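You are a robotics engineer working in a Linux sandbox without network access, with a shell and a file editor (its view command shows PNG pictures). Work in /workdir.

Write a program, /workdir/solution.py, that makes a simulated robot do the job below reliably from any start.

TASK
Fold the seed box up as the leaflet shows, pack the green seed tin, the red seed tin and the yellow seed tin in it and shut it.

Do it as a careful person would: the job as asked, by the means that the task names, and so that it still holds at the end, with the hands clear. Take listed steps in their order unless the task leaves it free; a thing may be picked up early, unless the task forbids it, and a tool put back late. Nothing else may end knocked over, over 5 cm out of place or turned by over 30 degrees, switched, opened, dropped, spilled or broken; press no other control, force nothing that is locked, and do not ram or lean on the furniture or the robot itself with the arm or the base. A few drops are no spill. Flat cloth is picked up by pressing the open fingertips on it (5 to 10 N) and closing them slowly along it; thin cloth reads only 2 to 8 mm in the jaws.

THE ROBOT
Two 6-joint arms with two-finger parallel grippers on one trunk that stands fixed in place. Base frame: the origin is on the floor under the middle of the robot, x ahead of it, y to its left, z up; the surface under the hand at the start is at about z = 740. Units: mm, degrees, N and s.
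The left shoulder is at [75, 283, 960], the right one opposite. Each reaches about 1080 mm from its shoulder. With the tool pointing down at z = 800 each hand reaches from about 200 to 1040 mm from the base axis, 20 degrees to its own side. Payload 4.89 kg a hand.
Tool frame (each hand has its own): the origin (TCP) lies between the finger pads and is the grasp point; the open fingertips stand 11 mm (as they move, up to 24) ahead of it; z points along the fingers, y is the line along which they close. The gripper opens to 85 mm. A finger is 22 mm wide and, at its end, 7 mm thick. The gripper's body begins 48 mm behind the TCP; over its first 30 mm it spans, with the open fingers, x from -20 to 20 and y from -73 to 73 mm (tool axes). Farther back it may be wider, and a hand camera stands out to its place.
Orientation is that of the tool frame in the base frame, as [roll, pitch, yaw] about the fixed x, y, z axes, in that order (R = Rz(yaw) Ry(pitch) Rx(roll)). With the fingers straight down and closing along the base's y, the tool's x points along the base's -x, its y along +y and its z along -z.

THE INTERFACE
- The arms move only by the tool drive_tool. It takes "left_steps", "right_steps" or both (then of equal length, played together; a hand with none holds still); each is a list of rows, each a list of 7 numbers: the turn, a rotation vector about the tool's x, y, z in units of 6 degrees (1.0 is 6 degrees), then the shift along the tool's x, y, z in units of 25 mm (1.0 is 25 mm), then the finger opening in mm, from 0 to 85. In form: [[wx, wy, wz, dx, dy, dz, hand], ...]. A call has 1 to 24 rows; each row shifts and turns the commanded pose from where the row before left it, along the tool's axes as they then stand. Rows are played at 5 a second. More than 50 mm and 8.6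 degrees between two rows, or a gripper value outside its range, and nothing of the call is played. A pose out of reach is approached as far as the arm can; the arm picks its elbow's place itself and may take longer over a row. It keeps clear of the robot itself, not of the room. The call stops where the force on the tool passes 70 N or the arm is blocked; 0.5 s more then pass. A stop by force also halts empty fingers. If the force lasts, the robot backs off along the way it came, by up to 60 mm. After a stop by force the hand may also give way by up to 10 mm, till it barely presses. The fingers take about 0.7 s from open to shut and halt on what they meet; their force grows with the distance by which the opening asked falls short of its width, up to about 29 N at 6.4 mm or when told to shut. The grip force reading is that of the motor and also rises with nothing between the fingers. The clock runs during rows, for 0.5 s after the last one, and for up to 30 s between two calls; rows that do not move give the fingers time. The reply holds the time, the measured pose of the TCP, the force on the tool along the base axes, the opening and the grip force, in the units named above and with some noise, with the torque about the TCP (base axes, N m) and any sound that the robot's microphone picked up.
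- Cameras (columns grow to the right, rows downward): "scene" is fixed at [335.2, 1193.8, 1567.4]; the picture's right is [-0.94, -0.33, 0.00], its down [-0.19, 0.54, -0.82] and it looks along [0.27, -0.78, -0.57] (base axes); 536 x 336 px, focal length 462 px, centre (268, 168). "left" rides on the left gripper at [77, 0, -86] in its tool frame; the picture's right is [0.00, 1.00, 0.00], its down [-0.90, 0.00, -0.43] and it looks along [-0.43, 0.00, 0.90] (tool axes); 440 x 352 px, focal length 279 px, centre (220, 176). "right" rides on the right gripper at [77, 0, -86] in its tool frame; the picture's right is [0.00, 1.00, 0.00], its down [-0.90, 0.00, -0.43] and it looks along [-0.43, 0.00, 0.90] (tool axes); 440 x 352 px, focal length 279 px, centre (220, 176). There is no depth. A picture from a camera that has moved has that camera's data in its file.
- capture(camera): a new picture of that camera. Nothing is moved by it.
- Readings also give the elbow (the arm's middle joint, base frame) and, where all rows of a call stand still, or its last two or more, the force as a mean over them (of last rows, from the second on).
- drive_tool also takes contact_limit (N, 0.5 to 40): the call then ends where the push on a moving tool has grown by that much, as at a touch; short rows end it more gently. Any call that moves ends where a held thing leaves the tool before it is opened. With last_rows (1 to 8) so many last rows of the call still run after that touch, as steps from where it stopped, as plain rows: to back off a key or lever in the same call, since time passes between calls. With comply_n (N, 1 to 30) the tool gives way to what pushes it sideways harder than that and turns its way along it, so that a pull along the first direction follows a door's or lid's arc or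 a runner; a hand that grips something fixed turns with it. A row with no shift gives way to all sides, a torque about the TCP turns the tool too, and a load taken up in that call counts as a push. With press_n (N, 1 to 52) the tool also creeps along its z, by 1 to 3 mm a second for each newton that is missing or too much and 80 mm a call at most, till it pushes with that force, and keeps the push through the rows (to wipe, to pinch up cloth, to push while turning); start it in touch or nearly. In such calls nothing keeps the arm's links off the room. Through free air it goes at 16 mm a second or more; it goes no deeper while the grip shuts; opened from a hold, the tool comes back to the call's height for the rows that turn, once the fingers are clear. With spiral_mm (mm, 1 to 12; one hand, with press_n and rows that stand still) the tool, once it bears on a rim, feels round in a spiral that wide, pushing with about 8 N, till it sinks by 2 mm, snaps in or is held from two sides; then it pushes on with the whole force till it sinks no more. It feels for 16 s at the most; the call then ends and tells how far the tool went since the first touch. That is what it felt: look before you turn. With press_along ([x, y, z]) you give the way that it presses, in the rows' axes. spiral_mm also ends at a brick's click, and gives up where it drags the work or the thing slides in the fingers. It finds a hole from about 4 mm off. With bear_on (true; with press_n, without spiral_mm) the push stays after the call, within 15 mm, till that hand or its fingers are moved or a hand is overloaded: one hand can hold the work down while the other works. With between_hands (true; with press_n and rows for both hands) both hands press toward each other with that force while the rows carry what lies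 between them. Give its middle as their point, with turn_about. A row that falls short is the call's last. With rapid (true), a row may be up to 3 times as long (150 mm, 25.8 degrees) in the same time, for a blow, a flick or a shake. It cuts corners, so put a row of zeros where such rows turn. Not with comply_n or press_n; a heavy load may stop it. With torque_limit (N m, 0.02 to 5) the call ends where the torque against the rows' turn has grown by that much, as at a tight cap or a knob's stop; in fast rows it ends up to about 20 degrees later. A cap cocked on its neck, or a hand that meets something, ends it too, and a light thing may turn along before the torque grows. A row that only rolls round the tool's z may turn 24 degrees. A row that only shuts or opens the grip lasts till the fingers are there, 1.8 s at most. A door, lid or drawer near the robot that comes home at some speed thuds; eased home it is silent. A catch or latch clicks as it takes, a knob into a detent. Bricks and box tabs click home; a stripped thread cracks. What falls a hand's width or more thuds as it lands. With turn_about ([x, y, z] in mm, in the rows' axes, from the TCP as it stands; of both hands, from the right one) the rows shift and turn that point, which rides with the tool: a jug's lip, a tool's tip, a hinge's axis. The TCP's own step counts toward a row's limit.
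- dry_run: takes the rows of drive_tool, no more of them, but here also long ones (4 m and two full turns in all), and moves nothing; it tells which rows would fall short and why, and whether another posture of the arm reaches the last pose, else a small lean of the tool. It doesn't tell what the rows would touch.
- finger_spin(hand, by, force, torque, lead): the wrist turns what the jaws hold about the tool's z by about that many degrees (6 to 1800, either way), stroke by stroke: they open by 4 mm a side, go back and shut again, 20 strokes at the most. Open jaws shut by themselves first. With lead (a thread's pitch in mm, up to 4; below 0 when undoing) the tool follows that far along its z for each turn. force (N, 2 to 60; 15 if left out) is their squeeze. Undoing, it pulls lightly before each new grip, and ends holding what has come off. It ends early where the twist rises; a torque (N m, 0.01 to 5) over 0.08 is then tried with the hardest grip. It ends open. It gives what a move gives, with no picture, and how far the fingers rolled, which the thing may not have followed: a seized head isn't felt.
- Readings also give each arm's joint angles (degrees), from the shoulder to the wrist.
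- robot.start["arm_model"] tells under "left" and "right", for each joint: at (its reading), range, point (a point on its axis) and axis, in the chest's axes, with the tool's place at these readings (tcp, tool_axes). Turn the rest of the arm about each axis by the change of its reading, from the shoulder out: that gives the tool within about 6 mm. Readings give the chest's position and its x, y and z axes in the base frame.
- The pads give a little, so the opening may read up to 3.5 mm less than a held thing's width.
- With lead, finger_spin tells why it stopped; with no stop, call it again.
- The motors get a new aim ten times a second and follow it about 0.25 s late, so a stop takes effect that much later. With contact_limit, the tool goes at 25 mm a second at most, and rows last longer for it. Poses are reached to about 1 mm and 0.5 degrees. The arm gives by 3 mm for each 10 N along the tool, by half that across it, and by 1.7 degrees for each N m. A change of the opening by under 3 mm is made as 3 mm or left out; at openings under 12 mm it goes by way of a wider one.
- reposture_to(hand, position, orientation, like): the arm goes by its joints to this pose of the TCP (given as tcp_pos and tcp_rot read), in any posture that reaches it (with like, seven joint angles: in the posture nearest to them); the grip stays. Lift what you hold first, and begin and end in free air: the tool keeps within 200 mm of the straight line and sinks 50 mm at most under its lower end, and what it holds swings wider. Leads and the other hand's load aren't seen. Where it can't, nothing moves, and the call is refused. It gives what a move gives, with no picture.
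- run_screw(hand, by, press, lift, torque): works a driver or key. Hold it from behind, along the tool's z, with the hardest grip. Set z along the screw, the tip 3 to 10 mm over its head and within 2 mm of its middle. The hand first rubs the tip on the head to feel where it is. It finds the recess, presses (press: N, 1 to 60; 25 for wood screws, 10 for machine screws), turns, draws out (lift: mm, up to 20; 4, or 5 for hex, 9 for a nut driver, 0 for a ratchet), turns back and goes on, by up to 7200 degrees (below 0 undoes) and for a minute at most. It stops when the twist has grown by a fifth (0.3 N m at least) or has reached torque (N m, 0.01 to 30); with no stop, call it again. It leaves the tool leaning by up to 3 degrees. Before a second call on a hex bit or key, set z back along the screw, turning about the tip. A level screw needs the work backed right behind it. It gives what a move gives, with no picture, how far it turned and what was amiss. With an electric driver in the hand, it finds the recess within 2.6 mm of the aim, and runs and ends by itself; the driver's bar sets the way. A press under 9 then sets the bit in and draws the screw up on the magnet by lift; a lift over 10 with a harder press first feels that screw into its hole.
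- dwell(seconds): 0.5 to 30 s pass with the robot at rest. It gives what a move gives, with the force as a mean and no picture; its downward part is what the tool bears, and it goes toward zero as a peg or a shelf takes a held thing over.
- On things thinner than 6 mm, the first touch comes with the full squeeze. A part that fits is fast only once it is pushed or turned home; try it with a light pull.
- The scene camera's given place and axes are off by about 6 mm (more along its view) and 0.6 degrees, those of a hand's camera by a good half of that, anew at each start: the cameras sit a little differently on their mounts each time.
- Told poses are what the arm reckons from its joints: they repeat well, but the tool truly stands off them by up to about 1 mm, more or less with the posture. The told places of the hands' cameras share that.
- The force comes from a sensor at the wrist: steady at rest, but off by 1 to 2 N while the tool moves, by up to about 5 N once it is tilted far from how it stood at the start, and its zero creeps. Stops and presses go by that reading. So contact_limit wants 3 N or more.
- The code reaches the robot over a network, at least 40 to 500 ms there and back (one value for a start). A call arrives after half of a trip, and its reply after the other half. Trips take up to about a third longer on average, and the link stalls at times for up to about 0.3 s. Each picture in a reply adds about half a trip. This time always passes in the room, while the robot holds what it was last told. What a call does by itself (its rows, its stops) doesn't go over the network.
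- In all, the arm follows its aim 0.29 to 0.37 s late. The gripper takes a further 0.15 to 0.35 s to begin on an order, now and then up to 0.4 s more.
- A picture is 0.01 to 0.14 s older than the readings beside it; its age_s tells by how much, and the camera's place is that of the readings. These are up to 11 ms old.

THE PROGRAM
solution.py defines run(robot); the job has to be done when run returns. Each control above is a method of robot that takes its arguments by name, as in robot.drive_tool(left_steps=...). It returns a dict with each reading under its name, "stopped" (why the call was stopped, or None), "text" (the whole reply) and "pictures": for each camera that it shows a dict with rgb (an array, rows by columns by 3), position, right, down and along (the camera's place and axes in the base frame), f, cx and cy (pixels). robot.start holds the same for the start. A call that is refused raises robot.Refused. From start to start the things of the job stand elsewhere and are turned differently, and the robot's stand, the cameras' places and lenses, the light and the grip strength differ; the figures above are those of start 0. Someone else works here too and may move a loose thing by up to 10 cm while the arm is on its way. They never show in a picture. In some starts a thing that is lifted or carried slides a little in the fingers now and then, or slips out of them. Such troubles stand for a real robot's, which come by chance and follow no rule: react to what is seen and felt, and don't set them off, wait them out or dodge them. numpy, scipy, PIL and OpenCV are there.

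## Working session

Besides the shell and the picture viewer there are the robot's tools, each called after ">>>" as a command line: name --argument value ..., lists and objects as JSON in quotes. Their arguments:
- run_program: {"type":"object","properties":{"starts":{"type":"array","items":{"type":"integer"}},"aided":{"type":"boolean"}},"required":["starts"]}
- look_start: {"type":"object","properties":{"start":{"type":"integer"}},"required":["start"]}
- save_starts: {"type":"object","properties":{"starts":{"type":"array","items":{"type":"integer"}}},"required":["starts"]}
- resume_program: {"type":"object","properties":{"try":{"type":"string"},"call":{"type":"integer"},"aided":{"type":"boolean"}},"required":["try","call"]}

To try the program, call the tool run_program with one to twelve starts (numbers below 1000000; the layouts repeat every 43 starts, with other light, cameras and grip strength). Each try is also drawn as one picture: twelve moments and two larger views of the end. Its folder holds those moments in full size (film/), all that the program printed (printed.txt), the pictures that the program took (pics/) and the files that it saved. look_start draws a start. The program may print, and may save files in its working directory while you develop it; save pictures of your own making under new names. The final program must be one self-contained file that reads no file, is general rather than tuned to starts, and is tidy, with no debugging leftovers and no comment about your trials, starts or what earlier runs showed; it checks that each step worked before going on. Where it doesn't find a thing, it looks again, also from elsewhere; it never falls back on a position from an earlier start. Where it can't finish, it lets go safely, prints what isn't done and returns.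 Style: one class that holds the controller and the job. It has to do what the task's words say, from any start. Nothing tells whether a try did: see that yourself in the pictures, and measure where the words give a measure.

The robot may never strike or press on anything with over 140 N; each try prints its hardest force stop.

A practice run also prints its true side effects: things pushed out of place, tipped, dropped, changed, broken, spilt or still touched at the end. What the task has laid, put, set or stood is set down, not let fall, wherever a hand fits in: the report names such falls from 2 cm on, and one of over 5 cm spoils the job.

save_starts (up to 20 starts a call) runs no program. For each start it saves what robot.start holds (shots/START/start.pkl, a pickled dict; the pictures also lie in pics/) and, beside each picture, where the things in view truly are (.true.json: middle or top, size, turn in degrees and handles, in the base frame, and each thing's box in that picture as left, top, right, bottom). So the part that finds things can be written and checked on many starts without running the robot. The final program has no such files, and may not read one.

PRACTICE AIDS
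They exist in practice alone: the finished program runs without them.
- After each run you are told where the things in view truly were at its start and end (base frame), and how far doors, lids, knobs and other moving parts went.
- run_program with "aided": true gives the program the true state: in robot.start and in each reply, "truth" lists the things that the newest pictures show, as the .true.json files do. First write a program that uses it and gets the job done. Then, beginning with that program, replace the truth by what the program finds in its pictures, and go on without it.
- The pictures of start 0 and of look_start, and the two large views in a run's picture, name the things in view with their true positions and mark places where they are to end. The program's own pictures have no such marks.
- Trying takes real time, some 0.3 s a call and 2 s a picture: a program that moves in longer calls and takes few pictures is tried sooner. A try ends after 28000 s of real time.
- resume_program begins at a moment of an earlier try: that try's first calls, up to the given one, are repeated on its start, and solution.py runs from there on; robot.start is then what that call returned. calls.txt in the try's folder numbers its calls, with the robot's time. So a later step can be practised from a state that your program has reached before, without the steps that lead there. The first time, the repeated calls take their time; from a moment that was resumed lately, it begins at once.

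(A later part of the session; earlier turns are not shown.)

>>> run_program --starts '[20,21,22,23,24,25,26,27,28,29,30,31]' --aided false

```text
start 20: the program ran to its end; ended at 835 s after 330 calls; force stops 0; side effects: none; picture: runs/061_start20/film.png
truly, at the start (base frame, mm): seed box middle [766.0, 158.0, 741.0], turned 1.0 degrees; seed tin middle [976.0, -246.0, 749.0], turned 160.0 degrees; seed box inside top [766.0, 160.0, 743.0], turned 1.0 degrees; seed tin middle [847.0, -194.0, 749.0], turned -179.0 degrees; seed tin middle [956.0, -47.0, 749.0], turned 144.0 degrees; seed box left side middle [644.0, 155.0, 741.0], turned to -0.0 degrees (shut 90.0, open 0.0); seed box left back ear middle [642.0, 272.0, 741.0], turned to 0.0 degrees (shut 90.0, open 0.0); seed box back wall middle [764.0, 275.0, 741.0], turned to -0.0 degrees (shut 90.0, open 0.0); seed box left front ear middle [647.0, 38.0, 741.0], turned to -0.0 degrees (shut 90.0, open 0.0); seed box left lid wing middle [649.0, 388.0, 741.0], turned to 0.0 degrees (shut 90.0, open 0.0); seed box lid middle [761.0, 387.0, 741.0], turned to 0.0 degrees (shut 90.0, open 0.0); seed box front wall middle [769.0, 41.0, 741.0], turned to -0.0 degrees (shut 90.0, open 0.0); seed box wall top middle [770.0, 12.0, 741.0], turned to -0.0 degrees (shut 90.0, open 0.0); seed box inner wall middle [770.0, -16.0, 741.0], turned to -0.0 degrees (shut 90.0, open 0.0); seed box right back ear middle [886.0, 278.0, 741.0], turned to 0.0 degrees (shut 90.0, open 0.0); seed box right side middle [888.0, 161.0, 741.0], turned to 0.0 degrees (shut 90.0, open 0.0)
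truly, at the end (base frame, mm): seed box middle [757.0, 93.0, 741.0], turned 0.0 degrees; seed box inside top [757.0, 95.0, 743.0], turned 0.0 degrees; seed box wall top middle [758.0, 5.0, 793.0], turned to 89.1 degrees (shut 90.0, open 0.0); seed box lid flap middle [758.0, 13.0, 770.0], turned to 86.9 degrees (shut 90.0, open 0.0); seed box lid middle [757.0, 101.0, 792.0], turned to 92.8 degrees (shut 90.0, open 0.0); seed box inner wall middle [758.0, 9.0, 768.0], turned to 90.1 degrees (shut 90.0, open 0.0); seed box front wall middle [758.0, 2.0, 767.0], turned to 89.4 degrees (shut 90.0, open 0.0); seed box left lid wing middle [665.0, 97.0, 772.0], turned to 89.2 degrees (shut 90.0, open 0.0); seed box left side middle [661.0, 93.0, 767.0], turned to 90.3 degrees (shut 90.0, open 0.0); seed box right lid wing middle [847.0, 98.0, 772.0], turned to 95.2 degrees (shut 90.0, open 0.0); seed box right side middle [854.0, 94.0, 767.0], turned to 90.4 degrees (shut 90.0, open 0.0); seed box left back ear middle [689.0, 182.0, 767.0], turned to 89.6 degrees (shut 90.0, open 0.0); seed box back wall middle [757.0, 186.0, 767.0], turned to 87.6 degrees (shut 90.0, open 0.0); seed box right back ear middle [825.0, 182.0, 767.0], turned to 89.5 degrees (shut 90.0, open 0.0)
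truly, parts that move: seed box left side turns from 90 (shut) to 0 (open) degrees: -0 at the start, -0.4 to 160.5 on the way, 90.3 at the end; seed box left back ear turns from 90 (shut) to 0 (open) degrees: 0 at the start, -76.3 to 172.1 on the way, 89.6 at the end; seed box back wall turns from 90 (shut) to 0 (open) degrees: -0 at the start, -0 to 90.8 on the way, 87.6 at the end; seed box left front ear turns from 90 (shut) to 0 (open) degrees: -0 at the start, -77 to 161.6 on the way, 89.6 at the end; seed box left lid wing turns from 90 (shut) to 0 (open) degrees: 0 at the start, -0.3 to 167.9 on the way, 89.2 at the end; seed box lid turns from 90 (shut) to 0 (open) degrees: 0 at the start, -5.5 to 92.8 on the way, 92.8 at the end; seed box front wall turns from 90 (shut) to 0 (open) degrees: -0 at the start, -0.1 to 90.5 on the way, 89.4 at the end; seed box wall top turns from 90 (shut) to 0 (open) degrees: -0 at the start, -0 to 98.2 on the way, 89.1 at the end
The box is folded, packed and shut.

start 21: the program ran to its end; ended at 695 s after 314 calls; force stops 0; side effects: none; picture: runs/061_start21/film.png
truly, at the start (base frame, mm): seed box middle [752.0, 164.0, 741.0], turned 23.0 degrees; seed tin middle [800.0, -114.0, 749.0], turned 58.0 degrees; seed box inside top [751.0, 165.0, 743.0], turned 23.0 degrees; seed tin middle [755.0, -227.0, 749.0], turned 9.0 degrees; seed tin middle [950.0, -77.0, 749.0], turned -35.0 degrees; seed box left back ear middle [594.0, 225.0, 741.0], turned to 0.0 degrees (shut 90.0, open 0.0); seed box left side middle [639.0, 117.0, 741.0], turned to 0.0 degrees (shut 90.0, open 0.0); seed box left lid wing middle [559.0, 335.0, 741.0], turned to 0.0 degrees (shut 90.0, open 0.0); seed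 box back wall middle [707.0, 272.0, 741.0], turned to -0.0 degrees (shut 90.0, open 0.0); seed box left front ear middle [684.0, 8.0, 741.0], turned to -0.0 degrees (shut 90.0, open 0.0); seed box lid middle [664.0, 375.0, 741.0], turned to -0.0 degrees (shut 90.0, open 0.0); seed box front wall middle [797.0, 55.0, 741.0], turned to -0.0 degrees (shut 90.0, open 0.0); seed box wall top middle [808.0, 29.0, 741.0], turned to -0.0 degrees (shut 90.0, open 0.0); seed box lid flap middle [622.0, 475.0, 741.0], turned to 0.0 degrees (shut 90.0, open 0.0); seed box right back ear middle [820.0, 318.0, 741.0], turned to 0.0 degrees (shut 90.0, open 0.0); seed box inner wall middle [819.0, 3.0, 741.0], turned to -0.0 degrees (shut 90.0, open 0.0)
truly, at the end (base frame, mm): seed box middle [706.0, 147.0, 741.0], turned 1.0 degrees; seed box inside top [706.0, 149.0, 743.0], turned 1.0 degrees; seed box wall top middle [708.0, 59.0, 793.0], turned to 88.5 degrees (shut 90.0, open 0.0); seed box lid flap middle [707.0, 67.0, 770.0], turned to 86.9 degrees (shut 90.0, open 0.0); seed box lid middle [706.0, 154.0, 792.0], turned to 92.8 degrees (shut 90.0, open 0.0); seed box inner wall middle [707.0, 63.0, 768.0], turned to 90.7 degrees (shut 90.0, open 0.0); seed box front wall middle [708.0, 55.0, 767.0], turned to 89.4 degrees (shut 90.0, open 0.0); seed box left lid wing middle [614.0, 150.0, 772.0], turned to 89.6 degrees (shut 90.0, open 0.0); seed box left side middle [610.0, 146.0, 767.0], turned to 90.3 degrees (shut 90.0, open 0.0); seed box right lid wing middle [797.0, 153.0, 772.0], turned to 93.7 degrees (shut 90.0, open 0.0); seed box right side middle [802.0, 149.0, 767.0], turned to 90.3 degrees (shut 90.0, open 0.0); seed box left back ear middle [637.0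, 235.0, 767.0], turned to 89.5 degrees (shut 90.0, open 0.0); seed box back wall middle [705.0, 240.0, 767.0], turned to 87.5 degrees (shut 90.0, open 0.0); seed box right back ear middle [772.0, 237.0, 767.0], turned to 89.5 degrees (shut 90.0, open 0.0)
truly, parts that move: seed box left back ear turns from 90 (shut) to 0 (open) degrees: 0 at the start, -75.9 to 172 on the way, 89.5 at the end; seed box left side turns from 90 (shut) to 0 (open) degrees: 0 at the start, -0.6 to 160.4 on the way, 90.3 at the end; seed box left lid wing turns from 90 (shut) to 0 (open) degrees: 0 at the start, -0.2 to 166 on the way, 89.6 at the end; seed box back wall turns from 90 (shut) to 0 (open) degrees: -0 at the start, -0 to 90.8 on the way, 87.5 at the end; seed box left front ear turns from 90 (shut) to 0 (open) degrees: -0 at the start, -76.6 to 161.2 on the way, 89.6 at the end; seed box lid turns from 90 (shut) to 0 (open) degrees: -0 at the start, -2.2 to 92.8 on the way, 92.8 at the end; seed box front wall turns from 90 (shut) to 0 (open) degrees: -0 at the start, -0 to 90.5 on the way, 89.4 at the end; seed box wall top turns from 90 (shut) to 0 (open) degrees: -0 at the start, -0 to 98.2 on the way, 88.5 at the end
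The box is folded, packed and shut.

start 22: the program ran to its end; ended at 837 s after 343 calls; force stops 0; side effects: none; picture: runs/061_start22/film.png
truly, at the start (base frame, mm): seed box middle [778.0, 107.0, 741.0], turned -12.0 degrees; seed tin middle [731.0, -173.0, 749.0], turned 113.0 degrees; seed box inside top [778.0, 109.0, 743.0], turned -12.0 degrees; seed tin middle [892.0, -122.0, 749.0], turned 89.0 degrees; seed tin middle [905.0, -285.0, 749.0], turned 149.0 degrees; seed box left side middle [658.0, 133.0, 741.0], turned to 0.0 degrees (shut 90.0, open 0.0); seed box left back ear middle [683.0, 247.0, 741.0], turned to 0.0 degrees (shut 90.0, open 0.0); seed box left front ear middle [634.0, 18.0, 741.0], turned to -0.0 degrees (shut 90.0, open 0.0); seed box back wall middle [802.0, 222.0, 741.0], turned to -0.0 degrees (shut 90.0, open 0.0); seed box front wall middle [753.0, -7.0, 741.0], turned to -0.0 degrees (shut 90.0, open 0.0); seed box left lid wing middle [717.0, 358.0, 741.0], turned to 0.0 degrees (shut 90.0, open 0.0); seed box wall top middle [747.0, -35.0, 741.0], turned to -0.0 degrees (shut 90.0, open 0.0); seed box inner wall middle [741.0, -63.0, 741.0], turned to -0.0 degrees (shut 90.0, open 0.0); seed box lid middle [826.0, 332.0, 741.0], turned to 0.0 degrees (shut 90.0, open 0.0); seed box right side middle [897.0, 82.0, 741.0], turned to 0.0 degrees (shut 90.0, open 0.0); seed box right back ear middle [921.0, 196.0, 741.0], turned to 0.0 degrees (shut 90.0, open 0.0)
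truly, at the end (base frame, mm): seed box middle [713.0, 139.0, 741.0], turned -2.0 degrees; seed box inside top [713.0, 141.0, 743.0], turned -2.0 degrees; seed box wall top middle [711.0, 51.0, 793.0], turned to 88.8 degrees (shut 90.0, open 0.0); seed box lid flap middle [711.0, 59.0, 770.0], turned to 87.0 degrees (shut 90.0, open 0.0); seed box lid middle [714.0, 146.0, 792.0], turned to 92.7 degrees (shut 90.0, open 0.0); seed box inner wall middle [711.0, 54.0, 768.0], turned to 90.4 degrees (shut 90.0, open 0.0); seed box front wall middle [711.0, 47.0, 767.0], turned to 89.4 degrees (shut 90.0, open 0.0); seed box left lid wing middle [621.0, 146.0, 772.0], turned to 89.4 degrees (shut 90.0, open 0.0); seed box left side middle [617.0, 142.0, 767.0], turned to 90.2 degrees (shut 90.0, open 0.0); seed box right lid wing middle [804.0, 141.0, 772.0], turned to 95.6 degrees (shut 90.0, open 0.0); seed box right side middle [810.0, 137.0, 767.0], turned to 90.2 degrees (shut 90.0, open 0.0); seed box left back ear middle [648.0, 229.0, 767.0], turned to 89.5 degrees (shut 90.0, open 0.0); seed box back wall middle [716.0, 232.0, 767.0], turned to 87.5 degrees (shut 90.0, open 0.0); seed box right back ear middle [784.0, 226.0, 767.0], turned to 89.5 degrees (shut 90.0, open 0.0)
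truly, parts that move: seed box left side turns from 90 (shut) to 0 (open) degrees: 0 at the start, -0.1 to 160.4 on the way, 90.2 at the end; seed box left back ear turns from 90 (shut) to 0 (open) degrees: 0 at the start, -76 to 172 on the way, 89.5 at the end; seed box left front ear turns from 90 (shut) to 0 (open) degrees: -0 at the start, -76.8 to 163.2 on the way, 89.6 at the end; seed box back wall turns from 90 (shut) to 0 (open) degrees: -0 at the start, -0 to 90.8 on the way, 87.5 at the end; seed box front wall turns from 90 (shut) to 0 (open) degrees: -0 at the start, -0.1 to 90.5 on the way, 89.4 at the end; seed box left lid wing turns from 90 (shut) to 0 (open) degrees: 0 at the start, 0 to 170.4 on the way, 89.4 at the end; seed box wall top turns from 90 (shut) to 0 (open) degrees: -0 at the start, -0 to 98.1 on the way, 88.8 at the end; seed box inner wall turns from 90 (shut) to 0 (open) degrees: -0 at the start, -1.1 to 109.1 on the way, 90.4 at the end
The box is folded, packed and shut.

start 23: the program ran to its end; ended at 748 s after 306 calls; force stops 0; side effects: none; picture: runs/061_start23/film.png
truly, at the start (base frame, mm): seed box middle [655.0, 270.0, 741.0], turned 5.0 degrees; seed tin middle [603.0, -26.0, 749.0], turned -122.0 degrees; seed box inside top [655.0, 271.0, 743.0], turned 5.0 degrees; seed tin middle [720.0, -61.0, 749.0], turned 41.0 degrees; seed tin middle [827.0, -156.0, 749.0], turned 1.0 degrees; seed box back wall middle [645.0, 386.0, 741.0], turned to -0.0 degrees (shut 90.0, open 0.0); seed box right back ear middle [767.0, 396.0, 741.0], turned to 0.0 degrees (shut 90.0, open 0.0); seed box lid middle [636.0, 498.0, 741.0], turned to 0.0 degrees (shut 90.0, open 0.0); seed box right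 lid wing middle [748.0, 510.0, 741.0], turned to 0.0 degrees (shut 90.0, open 0.0); seed box right side middle [776.0, 279.0, 741.0], turned to 0.0 degrees (shut 90.0, open 0.0); seed box left back ear middle [524.0, 376.0, 741.0], turned to 0.0 degrees (shut 90.0, open 0.0); seed box left lid wing middle [524.0, 493.0, 741.0], turned to 0.0 degrees (shut 90.0, open 0.0); seed box left side middle [533.0, 260.0, 741.0], turned to 0.0 degrees (shut 90.0, open 0.0); seed box lid flap middle [628.0, 605.0, 741.0], turned to 0.0 degrees (shut 90.0, open 0.0); seed box inner wall middle [669.0, 96.0, 741.0], turned to -0.0 degrees (shut 90.0, open 0.0); leaflet middle [985.0, 243.0, 873.0], turned -98.0 degrees
truly, at the end (base frame, mm): seed box middle [613.0, 234.0, 741.0], turned 0.0 degrees; seed box inside top [613.0, 235.0, 743.0], turned 0.0 degrees; seed box wall top middle [613.0, 145.0, 793.0], turned to 86.4 degrees (shut 90.0, open 0.0); seed box lid flap middle [613.0, 153.0, 771.0], turned to 87.0 degrees (shut 90.0, open 0.0); seed box lid middle [613.0, 241.0, 792.0], turned to 92.7 degrees (shut 90.0, open 0.0); seed box inner wall middle [613.0, 149.0, 768.0], turned to 92.8 degrees (shut 90.0, open 0.0); seed box front wall middle [613.0, 142.0, 767.0], turned to 89.4 degrees (shut 90.0, open 0.0); seed box left lid wing middle [521.0, 237.0, 772.0], turned to 90.0 degrees (shut 90.0, open 0.0); seed box left side middle [516.0, 233.0, 767.0], turned to 90.1 degrees (shut 90.0, open 0.0); seed box right lid wing middle [703.0, 238.0, 772.0], turned to 94.9 degrees (shut 90.0, open 0.0); seed box right side middle [709.0, 234.0, 767.0], turned to 90.1 degrees (shut 90.0, open 0.0); seed box left back ear middle [544.0, 322.0, 767.0], turned to 89.5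 degrees (shut 90.0, open 0.0); seed box back wall middle [612.0, 326.0, 767.0], turned to 87.5 degrees (shut 90.0, open 0.0); seed box right back ear middle [680.0, 322.0, 767.0], turned to 89.5 degrees (shut 90.0, open 0.0); leaflet middle [985.0, 243.0, 873.0], turned -98.0 degrees
truly, parts that move: seed box back wall turns from 90 (shut) to 0 (open) degrees: -0 at the start, -0 to 90.8 on the way, 87.5 at the end; seed box right back ear turns from 90 (shut) to 0 (open) degrees: 0 at the start, -78.2 to 172.1 on the way, 89.5 at the end; seed box lid turns from 90 (shut) to 0 (open) degrees: 0 at the start, -2.3 to 92.7 on the way, 92.7 at the end; seed box right lid wing turns from 90 (shut) to 0 (open) degrees: 0 at the start, 0 to 170.9 on the way, 94.9 at the end; seed box right side turns from 90 (shut) to 0 (open) degrees: 0 at the start, 0 to 160.9 on the way, 90.1 at the end; seed box left back ear turns from 90 (shut) to 0 (open) degrees: 0 at the start, -75.2 to 172.1 on the way, 89.5 at the end; seed box left lid wing turns from 90 (shut) to 0 (open) degrees: 0 at the start, -0.4 to 167.3 on the way, 90 at the end; seed box left side turns from 90 (shut) to 0 (open) degrees: 0 at the start, 0 to 160.2 on the way, 90.1 at the end
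The box is folded, packed and shut.

start 24: the program ran to its end; ended at 725 s after 335 calls; force stops 0; side effects: none; picture: runs/061_start24/film.png
truly, at the start (base frame, mm): seed box middle [823.0, 203.0, 741.0], turned -5.0 degrees; seed tin middle [748.0, -65.0, 749.0], turned 32.0 degrees; seed box inside top [823.0, 205.0, 743.0], turned -5.0 degrees; seed tin middle [879.0, -142.0, 749.0], turned -2.0 degrees; seed tin middle [1032.0, -92.0, 749.0], turned -53.0 degrees; seed box left side middle [701.0, 214.0, 741.0], turned to 0.0 degrees (shut 90.0, open 0.0); seed box left back ear middle [712.0, 330.0, 741.0], turned to 0.0 degrees (shut 90.0, open 0.0); seed box left front ear middle [691.0, 97.0, 741.0], turned to -0.0 degrees (shut 90.0, open 0.0); seed box left lid wing middle [732.0, 445.0, 741.0], turned to 0.0 degrees (shut 90.0, open 0.0); seed box back wall middle [833.0, 320.0, 741.0], turned to -0.0 degrees (shut 90.0, open 0.0); seed box front wall middle [813.0, 86.0, 741.0], turned to -0.0 degrees (shut 90.0, open 0.0); seed box lid middle [843.0, 431.0, 741.0], turned to 0.0 degrees (shut 90.0, open 0.0); seed box wall top middle [810.0, 57.0, 741.0], turned to -0.0 degrees (shut 90.0, open 0.0); seed box inner wall middle [808.0, 29.0, 741.0], turned to -0.0 degrees (shut 90.0, open 0.0); seed box right side middle [945.0, 192.0, 741.0], turned to 0.0 degrees (shut 90.0, open 0.0); seed box right back ear middle [955.0, 309.0, 741.0], turned to 0.0 degrees (shut 90.0, open 0.0)
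truly, at the end (base frame, mm): seed box middle [755.0, 88.0, 741.0], turned -2.0 degrees; seed box inside top [755.0, 90.0, 743.0], turned -2.0 degrees; seed box wall top middle [752.0, -1.0, 793.0], turned to 89.1 degrees (shut 90.0, open 0.0); seed box lid flap middle [752.0, 8.0, 772.0], turned to 87.3 degrees (shut 90.0, open 0.0); seed box lid middle [755.0, 95.0, 793.0], turned to 92.4 degrees (shut 90.0, open 0.0); seed box inner wall middle [752.0, 3.0, 768.0], turned to 90.1 degrees (shut 90.0, open 0.0); seed box front wall middle [752.0, -4.0, 767.0], turned to 89.4 degrees (shut 90.0, open 0.0); seed box left lid wing middle [663.0, 95.0, 773.0], turned to 89.2 degrees (shut 90.0, open 0.0); seed box left side middle [659.0, 92.0, 767.0], turned to 90.1 degrees (shut 90.0, open 0.0); seed box right lid wing middle [846.0, 88.0, 773.0], turned to 93.5 degrees (shut 90.0, open 0.0); seed box right side middle [851.0, 84.0, 767.0], turned to 90.1 degrees (shut 90.0, open 0.0); seed box left back ear middle [691.0, 179.0, 767.0], turned to 89.5 degrees (shut 90.0, open 0.0); seed box back wall middle [759.0, 181.0, 767.0], turned to 87.5 degrees (shut 90.0, open 0.0); seed box right back ear middle [826.0, 174.0, 767.0], turned to 89.5 degrees (shut 90.0, open 0.0)
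truly, parts that move: seed box left side turns from 90 (shut) to 0 (open) degrees: 0 at the start, -0.5 to 160.3 on the way, 90.1 at the end; seed box left back ear turns from 90 (shut) to 0 (open) degrees: 0 at the start, -75.5 to 172.1 on the way, 89.5 at the end; seed box left front ear turns from 90 (shut) to 0 (open) degrees: -0 at the start, -76.3 to 161.6 on the way, 89.6 at the end; seed box left lid wing turns from 90 (shut) to 0 (open) degrees: 0 at the start, -0.7 to 168.7 on the way, 89.2 at the end; seed box back wall turns from 90 (shut) to 0 (open) degrees: -0 at the start, -0 to 90.8 on the way, 87.5 at the end; seed box front wall turns from 90 (shut) to 0 (open) degrees: -0 at the start, -0 to 90.5 on the way, 89.4 at the end; seed box lid turns from 90 (shut) to 0 (open) degrees: 0 at the start, -4.5 to 92.4 on the way, 92.4 at the end; seed box wall top turns from 90 (shut) to 0 (open) degrees: -0 at the start, -0 to 98.1 on the way, 89.1 at the end
The box is folded, packed and shut.

start 25: the program ran to its end; ended at 622 s after 294 calls; force stops 0; side effects: none; picture: runs/061_start25/film.png
truly, at the start (base frame, mm): seed box middle [683.0, 172.0, 741.0], turned 2.0 degrees; seed tin middle [711.0, -224.0, 749.0], turned -33.0 degrees; seed box inside top [683.0, 174.0, 743.0], turned 2.0 degrees; seed tin middle [864.0, -175.0, 749.0], turned -113.0 degrees; seed tin middle [842.0, -77.0, 749.0], turned 2.0 degrees; seed box back wall middle [678.0, 290.0, 741.0], turned to -0.0 degrees (shut 90.0, open 0.0); seed box left back ear middle [557.0, 285.0, 741.0], turned to 0.0 degrees (shut 90.0, open 0.0); seed box lid middle [675.0, 401.0, 741.0], turned to 0.0 degrees (shut 90.0, open 0.0); seed box left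 lid wing middle [563.0, 401.0, 741.0], turned to 0.0 degrees (shut 90.0, open 0.0); seed box left side middle [561.0, 168.0, 741.0], turned to 0.0 degrees (shut 90.0, open 0.0); seed box right back ear middle [800.0, 293.0, 741.0], turned to 0.0 degrees (shut 90.0, open 0.0); seed box right lid wing middle [786.0, 409.0, 741.0], turned to 0.0 degrees (shut 90.0, open 0.0); seed box lid flap middle [671.0, 509.0, 741.0], turned to 0.0 degrees (shut 90.0, open 0.0); seed box right side middle [805.0, 177.0, 741.0], turned to 0.0 degrees (shut 90.0, open 0.0); seed box front wall middle [687.0, 55.0, 741.0], turned to -0.0 degrees (shut 90.0, open 0.0); seed box inner wall middle [689.0, -2.0, 741.0], turned to -0.0 degrees (shut 90.0, open 0.0)
truly, at the end (base frame, mm): seed box middle [656.0, 194.0, 741.0], turned 0.0 degrees; seed box inside top [656.0, 196.0, 743.0], turned 0.0 degrees; seed box wall top middle [657.0, 105.0, 793.0], turned to 87.7 degrees (shut 90.0, open 0.0); seed box lid flap middle [657.0, 114.0, 771.0], turned to 87.0 degrees (shut 90.0, open 0.0); seed box lid middle [656.0, 201.0, 792.0], turned to 92.7 degrees (shut 90.0, open 0.0); seed box inner wall middle [657.0, 109.0, 768.0], turned to 91.5 degrees (shut 90.0, open 0.0); seed box front wall middle [657.0, 102.0, 767.0], turned to 89.4 degrees (shut 90.0, open 0.0); seed box left lid wing middle [564.0, 197.0, 772.0], turned to 89.0 degrees (shut 90.0, open 0.0); seed box left side middle [559.0, 193.0, 767.0], turned to 90.2 degrees (shut 90.0, open 0.0); seed box right lid wing middle [747.0, 199.0, 772.0], turned to 92.5 degrees (shut 90.0, open 0.0); seed box right side middle [752.0, 195.0, 767.0], turned to 90.4 degrees (shut 90.0, open 0.0); seed box left back ear middle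 [587.0, 282.0, 767.0], turned to 89.5 degrees (shut 90.0, open 0.0); seed box back wall middle [655.0, 287.0, 767.0], turned to 87.5 degrees (shut 90.0, open 0.0); seed box right back ear middle [723.0, 283.0, 767.0], turned to 89.5 degrees (shut 90.0, open 0.0)
truly, parts that move: seed box back wall turns from 90 (shut) to 0 (open) degrees: -0 at the start, -0 to 90.8 on the way, 87.5 at the end; seed box left back ear turns from 90 (shut) to 0 (open) degrees: 0 at the start, -75.7 to 172.1 on the way, 89.5 at the end; seed box lid turns from 90 (shut) to 0 (open) degrees: 0 at the start, -5.6 to 92.7 on the way, 92.7 at the end; seed box left lid wing turns from 90 (shut) to 0 (open) degrees: 0 at the start, -0.2 to 167.1 on the way, 89 at the end; seed box left side turns from 90 (shut) to 0 (open) degrees: 0 at the start, -0.3 to 160.1 on the way, 90.2 at the end; seed box right back ear turns from 90 (shut) to 0 (open) degrees: 0 at the start, -78 to 172 on the way, 89.5 at the end; seed box right lid wing turns from 90 (shut) to 0 (open) degrees: 0 at the start, 0 to 170.2 on the way, 92.5 at the end; seed box lid flap turns from 90 (shut) to 0 (open) degrees: 0 at the start, 0 to 106.3 on the way, 87 at the end
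The box is folded, packed and shut.

start 26: the program ran to its end; ended at 773 s after 308 calls; force stops 0; side effects: none; picture: runs/061_start26/film.png
truly, at the start (base frame, mm): seed box middle [608.0, 146.0, 741.0], turned 2.0 degrees; seed tin middle [557.0, -225.0, 749.0], turned -121.0 degrees; seed box inside top [608.0, 147.0, 743.0], turned 2.0 degrees; seed tin middle [691.0, -222.0, 749.0], turned -105.0 degrees; seed tin middle [786.0, -147.0, 749.0], turned 64.0 degrees; seed box left back ear middle [481.0, 257.0, 741.0], turned to 0.0 degrees (shut 90.0, open 0.0); seed box left side middle [486.0, 141.0, 741.0], turned to 0.0 degrees (shut 90.0, open 0.0); seed box back wall middle [603.0, 263.0, 741.0], turned to -0.0 degrees (shut 90.0, open 0.0); seed box left lid wing middle [486.0, 373.0, 741.0], turned to 0.0 degrees (shut 90.0, open 0.0); seed box lid middle [598.0, 375.0, 741.0], turned to 0.0 degrees (shut 90.0, open 0.0); seed box left front ear middle [491.0, 23.0, 741.0], turned to -0.0 degrees (shut 90.0, open 0.0); seed box right back ear middle [725.0, 268.0, 741.0], turned to 0.0 degrees (shut 90.0, open 0.0); seed box front wall middle [613.0, 29.0, 741.0], turned to -0.0 degrees (shut 90.0, open 0.0); seed box right side middle [730.0, 151.0, 741.0], turned to 0.0 degrees (shut 90.0, open 0.0); seed box inner wall middle [616.0, -29.0, 741.0], turned to -0.0 degrees (shut 90.0, open 0.0); seed box wall top middle [615.0, 0.0, 741.0], turned to -0.0 degrees (shut 90.0, open 0.0)
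truly, at the end (base frame, mm): seed box middle [560.0, 254.0, 741.0], turned -1.0 degrees; seed box wall top middle [558.0, 166.0, 793.0], turned to 88.1 degrees (shut 90.0, open 0.0); seed box lid flap middle [558.0, 174.0, 770.0], turned to 86.9 degrees (shut 90.0, open 0.0); seed box lid middle [560.0, 261.0, 792.0], turned to 92.8 degrees (shut 90.0, open 0.0); seed box inner wall middle [558.0, 169.0, 768.0], turned to 91.1 degrees (shut 90.0, open 0.0); seed box front wall middle [558.0, 162.0, 767.0], turned to 89.4 degrees (shut 90.0, open 0.0); seed box left lid wing middle [468.0, 260.0, 772.0], turned to 90.0 degrees (shut 90.0, open 0.0); seed box left side middle [464.0, 256.0, 767.0], turned to 90.2 degrees (shut 90.0, open 0.0); seed box right lid wing middle [651.0, 256.0, 772.0], turned to 93.9 degrees (shut 90.0, open 0.0); seed box right side middle [657.0, 252.0, 767.0], turned to 90.2 degrees (shut 90.0, open 0.0); seed box left back ear middle [494.0, 344.0, 767.0], turned to 89.6 degrees (shut 90.0, open 0.0); seed box back wall middle [562.0, 347.0, 767.0], turned to 87.5 degrees (shut 90.0, open 0.0); seed box right back ear middle [630.0, 341.0, 767.0], turned to 89.5 degrees (shut 90.0, open 0.0); leaflet middle [939.0, 170.0, 873.0], turned -96.0 degrees
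truly, parts that move: seed box left back ear turns from 90 (shut) to 0 (open) degrees: 0 at the start, -74.8 to 172.1 on the way, 89.6 at the end; seed box left side turns from 90 (shut) to 0 (open) degrees: 0 at the start, -0.2 to 159.8 on the way, 90.2 at the end; seed box back wall turns from 90 (shut) to 0 (open) degrees: -0 at the start, -0 to 90.8 on the way, 87.5 at the end; seed box left lid wing turns from 90 (shut) to 0 (open) degrees: 0 at the start, 0 to 164.8 on the way, 90 at the end; seed box lid turns from 90 (shut) to 0 (open) degrees: 0 at the start, -2.2 to 92.8 on the way, 92.8 at the end; seed box left front ear turns from 90 (shut) to 0 (open) degrees: -0 at the start, -74.9 to 162.6 on the way, 89.6 at the end; seed box right back ear turns from 90 (shut) to 0 (open) degrees: 0 at the start, -77.2 to 172 on the way, 89.5 at the end; seed box front wall turns from 90 (shut) to 0 (open) degrees: -0 at the start, -0 to 90.5 on the way, 89.4 at the end
The box is folded, packed and shut.

start 27: the program ran to its end; ended at 646 s after 311 calls; force stops 0; side effects: none; picture: runs/061_start27/film.png
truly, at the start (base frame, mm): seed box middle [759.0, 151.0, 741.0], turned 16.0 degrees; seed tin middle [684.0, -209.0, 749.0], turned -34.0 degrees; seed box inside top [759.0, 153.0, 743.0], turned 16.0 degrees; seed tin middle [800.0, -242.0, 749.0], turned -68.0 degrees; seed tin middle [844.0, -114.0, 749.0], turned -38.0 degrees; seed box left back ear middle [610.0, 231.0, 741.0], turned to 0.0 degrees (shut 90.0, open 0.0); seed box back wall middle [728.0, 264.0, 741.0], turned to -0.0 degrees (shut 90.0, open 0.0); seed box left lid wing middle [589.0, 345.0, 741.0], turned to 0.0 degrees (shut 90.0, open 0.0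); seed box left side middle [642.0, 118.0, 741.0], turned to 0.0 degrees (shut 90.0, open 0.0); seed box lid middle [698.0, 372.0, 741.0], turned to 0.0 degrees (shut 90.0, open 0.0); seed box right back ear middle [845.0, 297.0, 741.0], turned to 0.0 degrees (shut 90.0, open 0.0); seed box lid flap middle [669.0, 476.0, 741.0], turned to 0.0 degrees (shut 90.0, open 0.0); seed box right lid wing middle [804.0, 406.0, 741.0], turned to 0.0 degrees (shut 90.0, open 0.0); seed box left front ear middle [674.0, 5.0, 741.0], turned to -0.0 degrees (shut 90.0, open 0.0); seed box right side middle [877.0, 184.0, 741.0], turned to 0.0 degrees (shut 90.0, open 0.0); seed box front wall middle [791.0, 38.0, 741.0], turned to -0.0 degrees (shut 90.0, open 0.0)
truly, at the end (base frame, mm): seed box middle [657.0, 191.0, 741.0], turned 0.0 degrees; seed box wall top middle [658.0, 102.0, 793.0], turned to 86.2 degrees (shut 90.0, open 0.0); seed box lid flap middle [658.0, 110.0, 771.0], turned to 87.1 degrees (shut 90.0, open 0.0); seed box lid middle [657.0, 198.0, 792.0], turned to 92.6 degrees (shut 90.0, open 0.0); seed box inner wall middle [658.0, 106.0, 768.0], turned to 93.0 degrees (shut 90.0, open 0.0); seed box front wall middle [658.0, 99.0, 767.0], turned to 89.4 degrees (shut 90.0, open 0.0); seed box left lid wing middle [565.0, 194.0, 772.0], turned to 89.2 degrees (shut 90.0, open 0.0); seed box left side middle [561.0, 190.0, 767.0], turned to 90.1 degrees (shut 90.0, open 0.0); seed box right lid wing middle [748.0, 195.0, 772.0], turned to 92.5 degrees (shut 90.0, open 0.0); seed box right side middle [754.0, 191.0, 767.0], turned to 90.3 degrees (shut 90.0, open 0.0); seed box left back ear middle [589.0, 279.0, 767.0], turned to 89.5 degrees (shut 90.0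, open 0.0); seed box back wall middle [657.0, 283.0, 767.0], turned to 87.5 degrees (shut 90.0, open 0.0); seed box right back ear middle [725.0, 279.0, 767.0], turned to 89.5 degrees (shut 90.0, open 0.0)
truly, parts that move: seed box left back ear turns from 90 (shut) to 0 (open) degrees: 0 at the start, -75.5 to 172 on the way, 89.5 at the end; seed box back wall turns from 90 (shut) to 0 (open) degrees: -0 at the start, -0 to 90.8 on the way, 87.5 at the end; seed box left lid wing turns from 90 (shut) to 0 (open) degrees: 0 at the start, -0.4 to 166.6 on the way, 89.2 at the end; seed box left side turns from 90 (shut) to 0 (open) degrees: 0 at the start, -0.4 to 160 on the way, 90.1 at the end; seed box lid turns from 90 (shut) to 0 (open) degrees: 0 at the start, -2.2 to 92.6 on the way, 92.6 at the end; seed box right back ear turns from 90 (shut) to 0 (open) degrees: 0 at the start, -77.8 to 172 on the way, 89.5 at the end; seed box lid flap turns from 90 (shut) to 0 (open) degrees: 0 at the start, 0 to 112.7 on the way, 87.1 at the end; seed box right lid wing turns from 90 (shut) to 0 (open) degrees: 0 at the start, 0 to 170.2 on the way, 92.5 at the end
The box is folded, packed and shut.

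start 28: the program ran to its end; ended at 728 s after 351 calls; force stops 0; side effects: none; picture: runs/061_start28/film.png
truly, at the start (base frame, mm): seed box middle [665.0, 236.0, 741.0], turned -21.0 degrees; seed tin middle [574.0, -194.0, 749.0], turned 98.0 degrees; seed box inside top [666.0, 238.0, 743.0], turned -21.0 degrees; seed tin middle [687.0, -89.0, 749.0], turned 34.0 degrees; seed tin middle [825.0, 24.0, 749.0], turned 5.0 degrees; seed box left back ear middle [592.0, 388.0, 741.0], turned to 0.0 degrees (shut 90.0, open 0.0); seed box back wall middle [707.0, 346.0, 741.0], turned to -0.0 degrees (shut 90.0, open 0.0); seed box left side middle [551.0, 279.0, 741.0], turned to 0.0 degrees (shut 90.0, open 0.0); seed box left lid wing middle [642.0, 493.0, 741.0], turned to 0.0 degrees (shut 90.0, open 0.0); seed box lid middle [746.0, 451.0, 741.0], turned to 0.0 degrees (shut 90.0, open 0.0); seed box right back ear middle [821.0, 302.0, 741.0], turned to 0.0 degrees (shut 90.0, open 0.0); seed box left front ear middle [510.0, 169.0, 741.0], turned to -0.0 degrees (shut 90.0, open 0.0); seed box front wall middle [624.0, 126.0, 741.0], turned to -0.0 degrees (shut 90.0, open 0.0); seed box right side middle [780.0, 193.0, 741.0], turned to 0.0 degrees (shut 90.0, open 0.0); seed box right lid wing middle [852.0, 414.0, 741.0], turned to 0.0 degrees (shut 90.0, open 0.0); seed box wall top middle [614.0, 99.0, 741.0], turned to -0.0 degrees (shut 90.0, open 0.0)
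truly, at the end (base frame, mm): seed box middle [611.0, 231.0, 741.0], turned -1.0 degrees; seed box wall top middle [609.0, 143.0, 793.0], turned to 88.3 degrees (shut 90.0, open 0.0); seed box lid flap middle [609.0, 151.0, 771.0], turned to 87.1 degrees (shut 90.0, open 0.0); seed box lid middle [611.0, 238.0, 792.0], turned to 92.5 degrees (shut 90.0, open 0.0); seed box inner wall middle [609.0, 147.0, 768.0], turned to 90.9 degrees (shut 90.0, open 0.0); seed box front wall middle [609.0, 139.0, 767.0], turned to 89.4 degrees (shut 90.0, open 0.0); seed box left lid wing middle [519.0, 236.0, 772.0], turned to 90.0 degrees (shut 90.0, open 0.0); seed box left side middle [514.0, 233.0, 767.0], turned to 90.4 degrees (shut 90.0, open 0.0); seed box right lid wing middle [702.0, 234.0, 772.0], turned to 93.2 degrees (shut 90.0, open 0.0); seed box right side middle [707.0, 230.0, 767.0], turned to 90.3 degrees (shut 90.0, open 0.0); seed box left back ear middle [544.0, 321.0, 767.0], turned to 89.6 degrees (shut 90.0, open 0.0); seed box back wall middle [612.0, 324.0, 767.0], turned to 87.5 degrees (shut 90.0, open 0.0); seed box right back ear middle [680.0, 319.0, 767.0], turned to 89.5 degrees (shut 90.0, open 0.0)
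truly, parts that move: seed box left back ear turns from 90 (shut) to 0 (open) degrees: 0 at the start, -75.3 to 172 on the way, 89.6 at the end; seed box back wall turns from 90 (shut) to 0 (open) degrees: -0 at the start, -0 to 90.8 on the way, 87.5 at the end; seed box left side turns from 90 (shut) to 0 (open) degrees: 0 at the start, -0.1 to 160 on the way, 90.4 at the end; seed box left lid wing turns from 90 (shut) to 0 (open) degrees: 0 at the start, 0 to 165.8 on the way, 90 at the end; seed box lid turns from 90 (shut) to 0 (open) degrees: 0 at the start, -2.3 to 92.5 on the way, 92.5 at the end; seed box right back ear turns from 90 (shut) to 0 (open) degrees: 0 at the start, -77.8 to 172 on the way, 89.5 at the end; seed box left front ear turns from 90 (shut) to 0 (open) degrees: -0 at the start, -75.3 to 161.8 on the way, 89.6 at the end; seed box front wall turns from 90 (shut) to 0 (open) degrees: -0 at the start, -0 to 90.5 on the way, 89.4 at the end
The box is folded, packed and shut.

start 29: the program ran to its end; ended at 719 s after 351 calls; force stops 0; side effects: none; picture: runs/061_start29/film.png
truly, at the start (base frame, mm): seed box middle [761.0, 257.0, 741.0], turned 30.0 degrees; seed tin middle [666.0, -77.0, 749.0], turned -9.0 degrees; seed box inside top [760.0, 259.0, 743.0], turned 30.0 degrees; seed tin middle [869.0, -5.0, 749.0], turned 89.0 degrees; seed tin middle [838.0, -130.0, 749.0], turned -31.0 degrees; seed box back wall middle [703.0, 359.0, 741.0], turned to -0.0 degrees (shut 90.0, open 0.0); seed box lid middle [647.0, 457.0, 741.0], turned to 0.0 degrees (shut 90.0, open 0.0); seed box right back ear middle [809.0, 419.0, 741.0], turned to 0.0 degrees (shut 90.0, open 0.0); seed box left back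 ear middle [597.0, 298.0, 741.0], turned to 0.0 degrees (shut 90.0, open 0.0); seed box right lid wing middle [743.0, 515.0, 741.0], turned to 0.0 degrees (shut 90.0, open 0.0); seed box left lid wing middle [548.0, 404.0, 741.0], turned to 0.0 degrees (shut 90.0, open 0.0); seed box right side middle [867.0, 318.0, 741.0], turned to 0.0 degrees (shut 90.0, open 0.0); seed box left side middle [655.0, 197.0, 741.0], turned to 0.0 degrees (shut 90.0, open 0.0); seed box lid flap middle [594.0, 550.0, 741.0], turned to 0.0 degrees (shut 90.0, open 0.0); seed box front wall middle [819.0, 156.0, 741.0], turned to -0.0 degrees (shut 90.0, open 0.0); seed box right front ear middle [925.0, 216.0, 741.0], turned to -0.0 degrees (shut 90.0, open 0.0)
truly, at the end (base frame, mm): seed box middle [662.0, 191.0, 741.0], turned 1.0 degrees; seed box inside top [662.0, 192.0, 743.0], turned 1.0 degrees; seed box wall top middle [663.0, 102.0, 793.0], turned to 89.1 degrees (shut 90.0, open 0.0); seed box lid flap middle [663.0, 110.0, 771.0], turned to 87.1 degrees (shut 90.0, open 0.0); seed box lid middle [662.0, 198.0, 792.0], turned to 92.6 degrees (shut 90.0, open 0.0); seed box inner wall middle [663.0, 106.0, 768.0], turned to 90.1 degrees (shut 90.0, open 0.0); seed box front wall middle [663.0, 99.0, 767.0], turned to 89.4 degrees (shut 90.0, open 0.0); seed box left lid wing middle [570.0, 193.0, 772.0], turned to 89.7 degrees (shut 90.0, open 0.0); seed box left side middle [566.0, 189.0, 767.0], turned to 90.1 degrees (shut 90.0, open 0.0); seed box right lid wing middle [753.0, 196.0, 772.0], turned to 92.4 degrees (shut 90.0, open 0.0); seed box right side middle [758.0, 192.0, 767.0], turned to 90.2 degrees (shut 90.0, open 0.0); seed box left back ear middle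 [593.0, 278.0, 767.0], turned to 89.5 degrees (shut 90.0, open 0.0); seed box back wall middle [661.0, 283.0, 767.0], turned to 87.5 degrees (shut 90.0, open 0.0); seed box right back ear middle [729.0, 280.0, 767.0], turned to 89.5 degrees (shut 90.0, open 0.0)
truly, parts that move: seed box back wall turns from 90 (shut) to 0 (open) degrees: -0 at the start, -0 to 90.8 on the way, 87.5 at the end; seed box lid turns from 90 (shut) to 0 (open) degrees: 0 at the start, -2.2 to 92.6 on the way, 92.6 at the end; seed box right back ear turns from 90 (shut) to 0 (open) degrees: 0 at the start, -77.5 to 172 on the way, 89.5 at the end; seed box left back ear turns from 90 (shut) to 0 (open) degrees: 0 at the start, -75.5 to 172.1 on the way, 89.5 at the end; seed box right lid wing turns from 90 (shut) to 0 (open) degrees: 0 at the start, 0 to 169.7 on the way, 92.4 at the end; seed box left lid wing turns from 90 (shut) to 0 (open) degrees: 0 at the start, -0.7 to 166.8 on the way, 89.7 at the end; seed box right side turns from 90 (shut) to 0 (open) degrees: 0 at the start, 0 to 160.8 on the way, 90.2 at the end; seed box left side turns from 90 (shut) to 0 (open) degrees: 0 at the start, -0.3 to 160.3 on the way, 90.1 at the end
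The box is folded, packed and shut.

start 30: the program ran to its end; ended at 768 s after 328 calls; force stops 0; side effects: none; picture: runs/061_start30/film.png
truly, at the start (base frame, mm): seed box middle [707.0, 244.0, 741.0], turned 16.0 degrees; seed tin middle [648.0, -232.0, 749.0], turned 172.0 degrees; seed box inside top [707.0, 246.0, 743.0], turned 16.0 degrees; seed tin middle [642.0, -96.0, 749.0], turned 6.0 degrees; seed tin middle [883.0, 28.0, 749.0], turned 124.0 degrees; seed box left back ear middle [557.0, 322.0, 741.0], turned to 0.0 degrees (shut 90.0, open 0.0); seed box left side middle [590.0, 210.0, 741.0], turned to 0.0 degrees (shut 90.0, open 0.0); seed box left lid wing middle [534.0, 436.0, 741.0], turned to 0.0 degrees (shut 90.0, open 0.0); seed box back wall middle [674.0, 357.0, 741.0], turned to -0.0 degrees (shut 90.0, open 0.0); seed box lid middle [643.0, 464.0, 741.0], turned to 0.0 degrees (shut 90.0, open 0.0); seed box left front ear middle [623.0, 97.0, 741.0], turned to -0.0 degrees (shut 90.0, open 0.0); seed box lid flap middle [612.0, 567.0, 741.0], turned to 0.0 degrees (shut 90.0, open 0.0); seed box right back ear middle [791.0, 390.0, 741.0], turned to 0.0 degrees (shut 90.0, open 0.0); seed box front wall middle [740.0, 132.0, 741.0], turned to -0.0 degrees (shut 90.0, open 0.0); seed box right lid wing middle [749.0, 499.0, 741.0], turned to 0.0 degrees (shut 90.0, open 0.0); seed box right side middle [824.0, 278.0, 741.0], turned to 0.0 degrees (shut 90.0, open 0.0)
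truly, at the end (base frame, mm): seed box middle [661.0, 185.0, 741.0], turned -1.0 degrees; seed box inside top [661.0, 187.0, 743.0], turned -1.0 degrees; seed box wall top middle [660.0, 97.0, 793.0], turned to 90.0 degrees (shut 90.0, open 0.0); seed box lid flap middle [660.0, 105.0, 770.0], turned to 87.0 degrees (shut 90.0, open 0.0); seed box lid middle [661.0, 192.0, 792.0], turned to 92.7 degrees (shut 90.0, open 0.0); seed box inner wall middle [660.0, 100.0, 767.0], turned to 89.2 degrees (shut 90.0, open 0.0); seed box front wall middle [660.0, 93.0, 767.0], turned to 89.4 degrees (shut 90.0, open 0.0); seed box left lid wing middle [569.0, 190.0, 772.0], turned to 90.1 degrees (shut 90.0, open 0.0); seed box left side middle [565.0, 186.0, 767.0], turned to 90.2 degrees (shut 90.0, open 0.0); seed box right lid wing middle [752.0, 188.0, 772.0], turned to 94.7 degrees (shut 90.0, open 0.0); seed box right side middle [758.0, 184.0, 767.0], turned to 90.3 degrees (shut 90.0, open 0.0); seed box left back ear middle [595.0, 274.0, 767.0], turned to 89.7 degrees (shut 90.0, open 0.0); seed box back wall middle [662.0, 278.0, 767.0], turned to 87.6 degrees (shut 90.0, open 0.0); seed box right back ear middle [730.0, 273.0, 767.0], turned to 89.5 degrees (shut 90.0, open 0.0)
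truly, parts that move: seed box left back ear turns from 90 (shut) to 0 (open) degrees: 0 at the start, -75.9 to 172 on the way, 89.7 at the end; seed box left side turns from 90 (shut) to 0 (open) degrees: 0 at the start, -0.1 to 160.4 on the way, 90.2 at the end; seed box left lid wing turns from 90 (shut) to 0 (open) degrees: 0 at the start, -0.2 to 166.7 on the way, 90.1 at the end; seed box back wall turns from 90 (shut) to 0 (open) degrees: -0 at the start, -0 to 90.8 on the way, 87.6 at the end; seed box lid turns from 90 (shut) to 0 (open) degrees: 0 at the start, -2.8 to 92.7 on the way, 92.7 at the end; seed box left front ear turns from 90 (shut) to 0 (open) degrees: -0 at the start, -76.6 to 161.2 on the way, 89.6 at the end; seed box lid flap turns from 90 (shut) to 0 (open) degrees: 0 at the start, 0 to 111 on the way, 87 at the end; seed box right back ear turns from 90 (shut) to 0 (open) degrees: 0 at the start, -77.5 to 172 on the way, 89.5 at the end
The box is folded, packed and shut.

start 31: the program ran to its end; ended at 835 s after 356 calls; force stops 0; side effects: none; picture: runs/061_start31/film.png
truly, at the start (base frame, mm): seed box middle [663.0, 95.0, 741.0], turned -14.0 degrees; seed tin middle [799.0, -342.0, 749.0], turned 13.0 degrees; seed box inside top [663.0, 96.0, 743.0], turned -14.0 degrees; seed tin middle [618.0, -178.0, 749.0], turned -18.0 degrees; seed tin middle [812.0, -190.0, 749.0], turned -163.0 degrees; seed box left back ear middle [572.0, 237.0, 741.0], turned to 0.0 degrees (shut 90.0, open 0.0); seed box left side middle [544.0, 124.0, 741.0], turned to 0.0 degrees (shut 90.0, open 0.0); seed box back wall middle [691.0, 208.0, 741.0], turned to -0.0 degrees (shut 90.0, open 0.0); seed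 box left lid wing middle [609.0, 347.0, 741.0], turned to 0.0 degrees (shut 90.0, open 0.0); seed box lid middle [717.0, 317.0, 741.0], turned to 0.0 degrees (shut 90.0, open 0.0); seed box left front ear middle [516.0, 10.0, 741.0], turned to -0.0 degrees (shut 90.0, open 0.0); seed box right back ear middle [809.0, 179.0, 741.0], turned to 0.0 degrees (shut 90.0, open 0.0); seed box front wall middle [635.0, -19.0, 741.0], turned to -0.0 degrees (shut 90.0, open 0.0); seed box right side middle [781.0, 65.0, 741.0], turned to 0.0 degrees (shut 90.0, open 0.0); seed box right lid wing middle [827.0, 294.0, 741.0], turned to 0.0 degrees (shut 90.0, open 0.0); seed box wall top middle [628.0, -47.0, 741.0], turned to -0.0 degrees (shut 90.0, open 0.0)
truly, at the end (base frame, mm): seed box middle [609.0, 236.0, 741.0], turned -1.0 degrees; seed box inside top [609.0, 238.0, 743.0], turned -1.0 degrees; seed box wall top middle [608.0, 148.0, 793.0], turned to 89.9 degrees (shut 90.0, open 0.0); seed box lid flap middle [608.0, 156.0, 772.0], turned to 87.3 degrees (shut 90.0, open 0.0); seed box lid middle [609.0, 243.0, 793.0], turned to 92.4 degrees (shut 90.0, open 0.0); seed box inner wall middle [608.0, 151.0, 767.0], turned to 89.3 degrees (shut 90.0, open 0.0); seed box front wall middle [608.0, 144.0, 767.0], turned to 89.4 degrees (shut 90.0, open 0.0); seed box left lid wing middle [517.0, 241.0, 773.0], turned to 89.8 degrees (shut 90.0, open 0.0); seed box left side middle [513.0, 238.0, 767.0], turned to 90.3 degrees (shut 90.0, open 0.0); seed box right lid wing middle [700.0, 238.0, 773.0], turned to 94.8 degrees (shut 90.0, open 0.0); seed box right side middle [706.0, 235.0, 767.0], turned to 90.3 degrees (shut 90.0, open 0.0); seed box left back ear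 middle [543.0, 326.0, 767.0], turned to 89.5 degrees (shut 90.0, open 0.0); seed box back wall middle [611.0, 329.0, 767.0], turned to 87.5 degrees (shut 90.0, open 0.0); seed box right back ear middle [679.0, 324.0, 767.0], turned to 89.5 degrees (shut 90.0, open 0.0)
truly, parts that move: seed box left back ear turns from 90 (shut) to 0 (open) degrees: 0 at the start, -75.7 to 172.1 on the way, 89.5 at the end; seed box left side turns from 90 (shut) to 0 (open) degrees: 0 at the start, -0.2 to 160.1 on the way, 90.3 at the end; seed box back wall turns from 90 (shut) to 0 (open) degrees: -0 at the start, -0 to 90.8 on the way, 87.5 at the end; seed box left lid wing turns from 90 (shut) to 0 (open) degrees: 0 at the start, 0 to 167 on the way, 89.8 at the end; seed box lid turns from 90 (shut) to 0 (open) degrees: 0 at the start, -4.8 to 92.4 on the way, 92.4 at the end; seed box left front ear turns from 90 (shut) to 0 (open) degrees: -0 at the start, -75.7 to 164.2 on the way, 89.6 at the end; seed box right back ear turns from 90 (shut) to 0 (open) degrees: 0 at the start, -77.6 to 172.1 on the way, 89.5 at the end; seed box front wall turns from 90 (shut) to 0 (open) degrees: -0 at the start, -0 to 90.5 on the way, 89.4 at the end
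The box is folded, packed and shut.
```

```bash
cd /workdir && cp solution.py bak/solution_061.py && for s in 20 21 22 23 24 25 26 27 28 29 30 31; do echo -n "$s: "; ls runs/061_start$s/pics/*.png | wc -l; ls runs/061_start$s/pics/*.png | tail -3 | xargs -n1 basename | tr '\n' ' '; echo; done; ls runs/061_start20; cat runs/061_start20/printed.txt
python3 - <<'EOF'
import glob
from PIL import Image, ImageDraw
W=Image.new('RGB',(4*440,3*352))
for i,s in enumerate(range(20,32)):
    p=sorted(glob.glob(f'/workdir/runs/061_start{s}/pics/*.png'))
    im=Image.open(p[-2]).convert('RGB'); ImageDraw.Draw(im).text((5,5),f'{s} {p[-2].split("/")[-1]}',fill=(255,0,255))
    W.paste(im,((i%4)*440,(i//4)*352))
W.save('/workdir/tmp/packed_061.png')
EOF
```

```text
20: 54
344_right.png 354_right.png 380_right.png 
21: 51
325_right.png 334_right.png 363_right.png 
22: 58
358_right.png 368_right.png 396_right.png 
23: 49
318_right.png 328_right.png 356_right.png 
24: 56
348_right.png 358_right.png 385_right.png 
25: 47
304_right.png 314_right.png 339_right.png 
26: 51
320_right.png 330_right.png 357_right.png 
27: 51
321_right.png 330_right.png 358_right.png 
28: 61
364_right.png 373_right.png 401_right.png 
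29: 61
365_right.png 374_right.png 402_right.png 
30: 56
341_right.png 351_right.png 378_right.png 
31: 62
372_right.png 381_right.png 408_right.png 
calls.txt
film
film.png
pics
printed.txt
solution.py
The box is folded, packed and shut.
```

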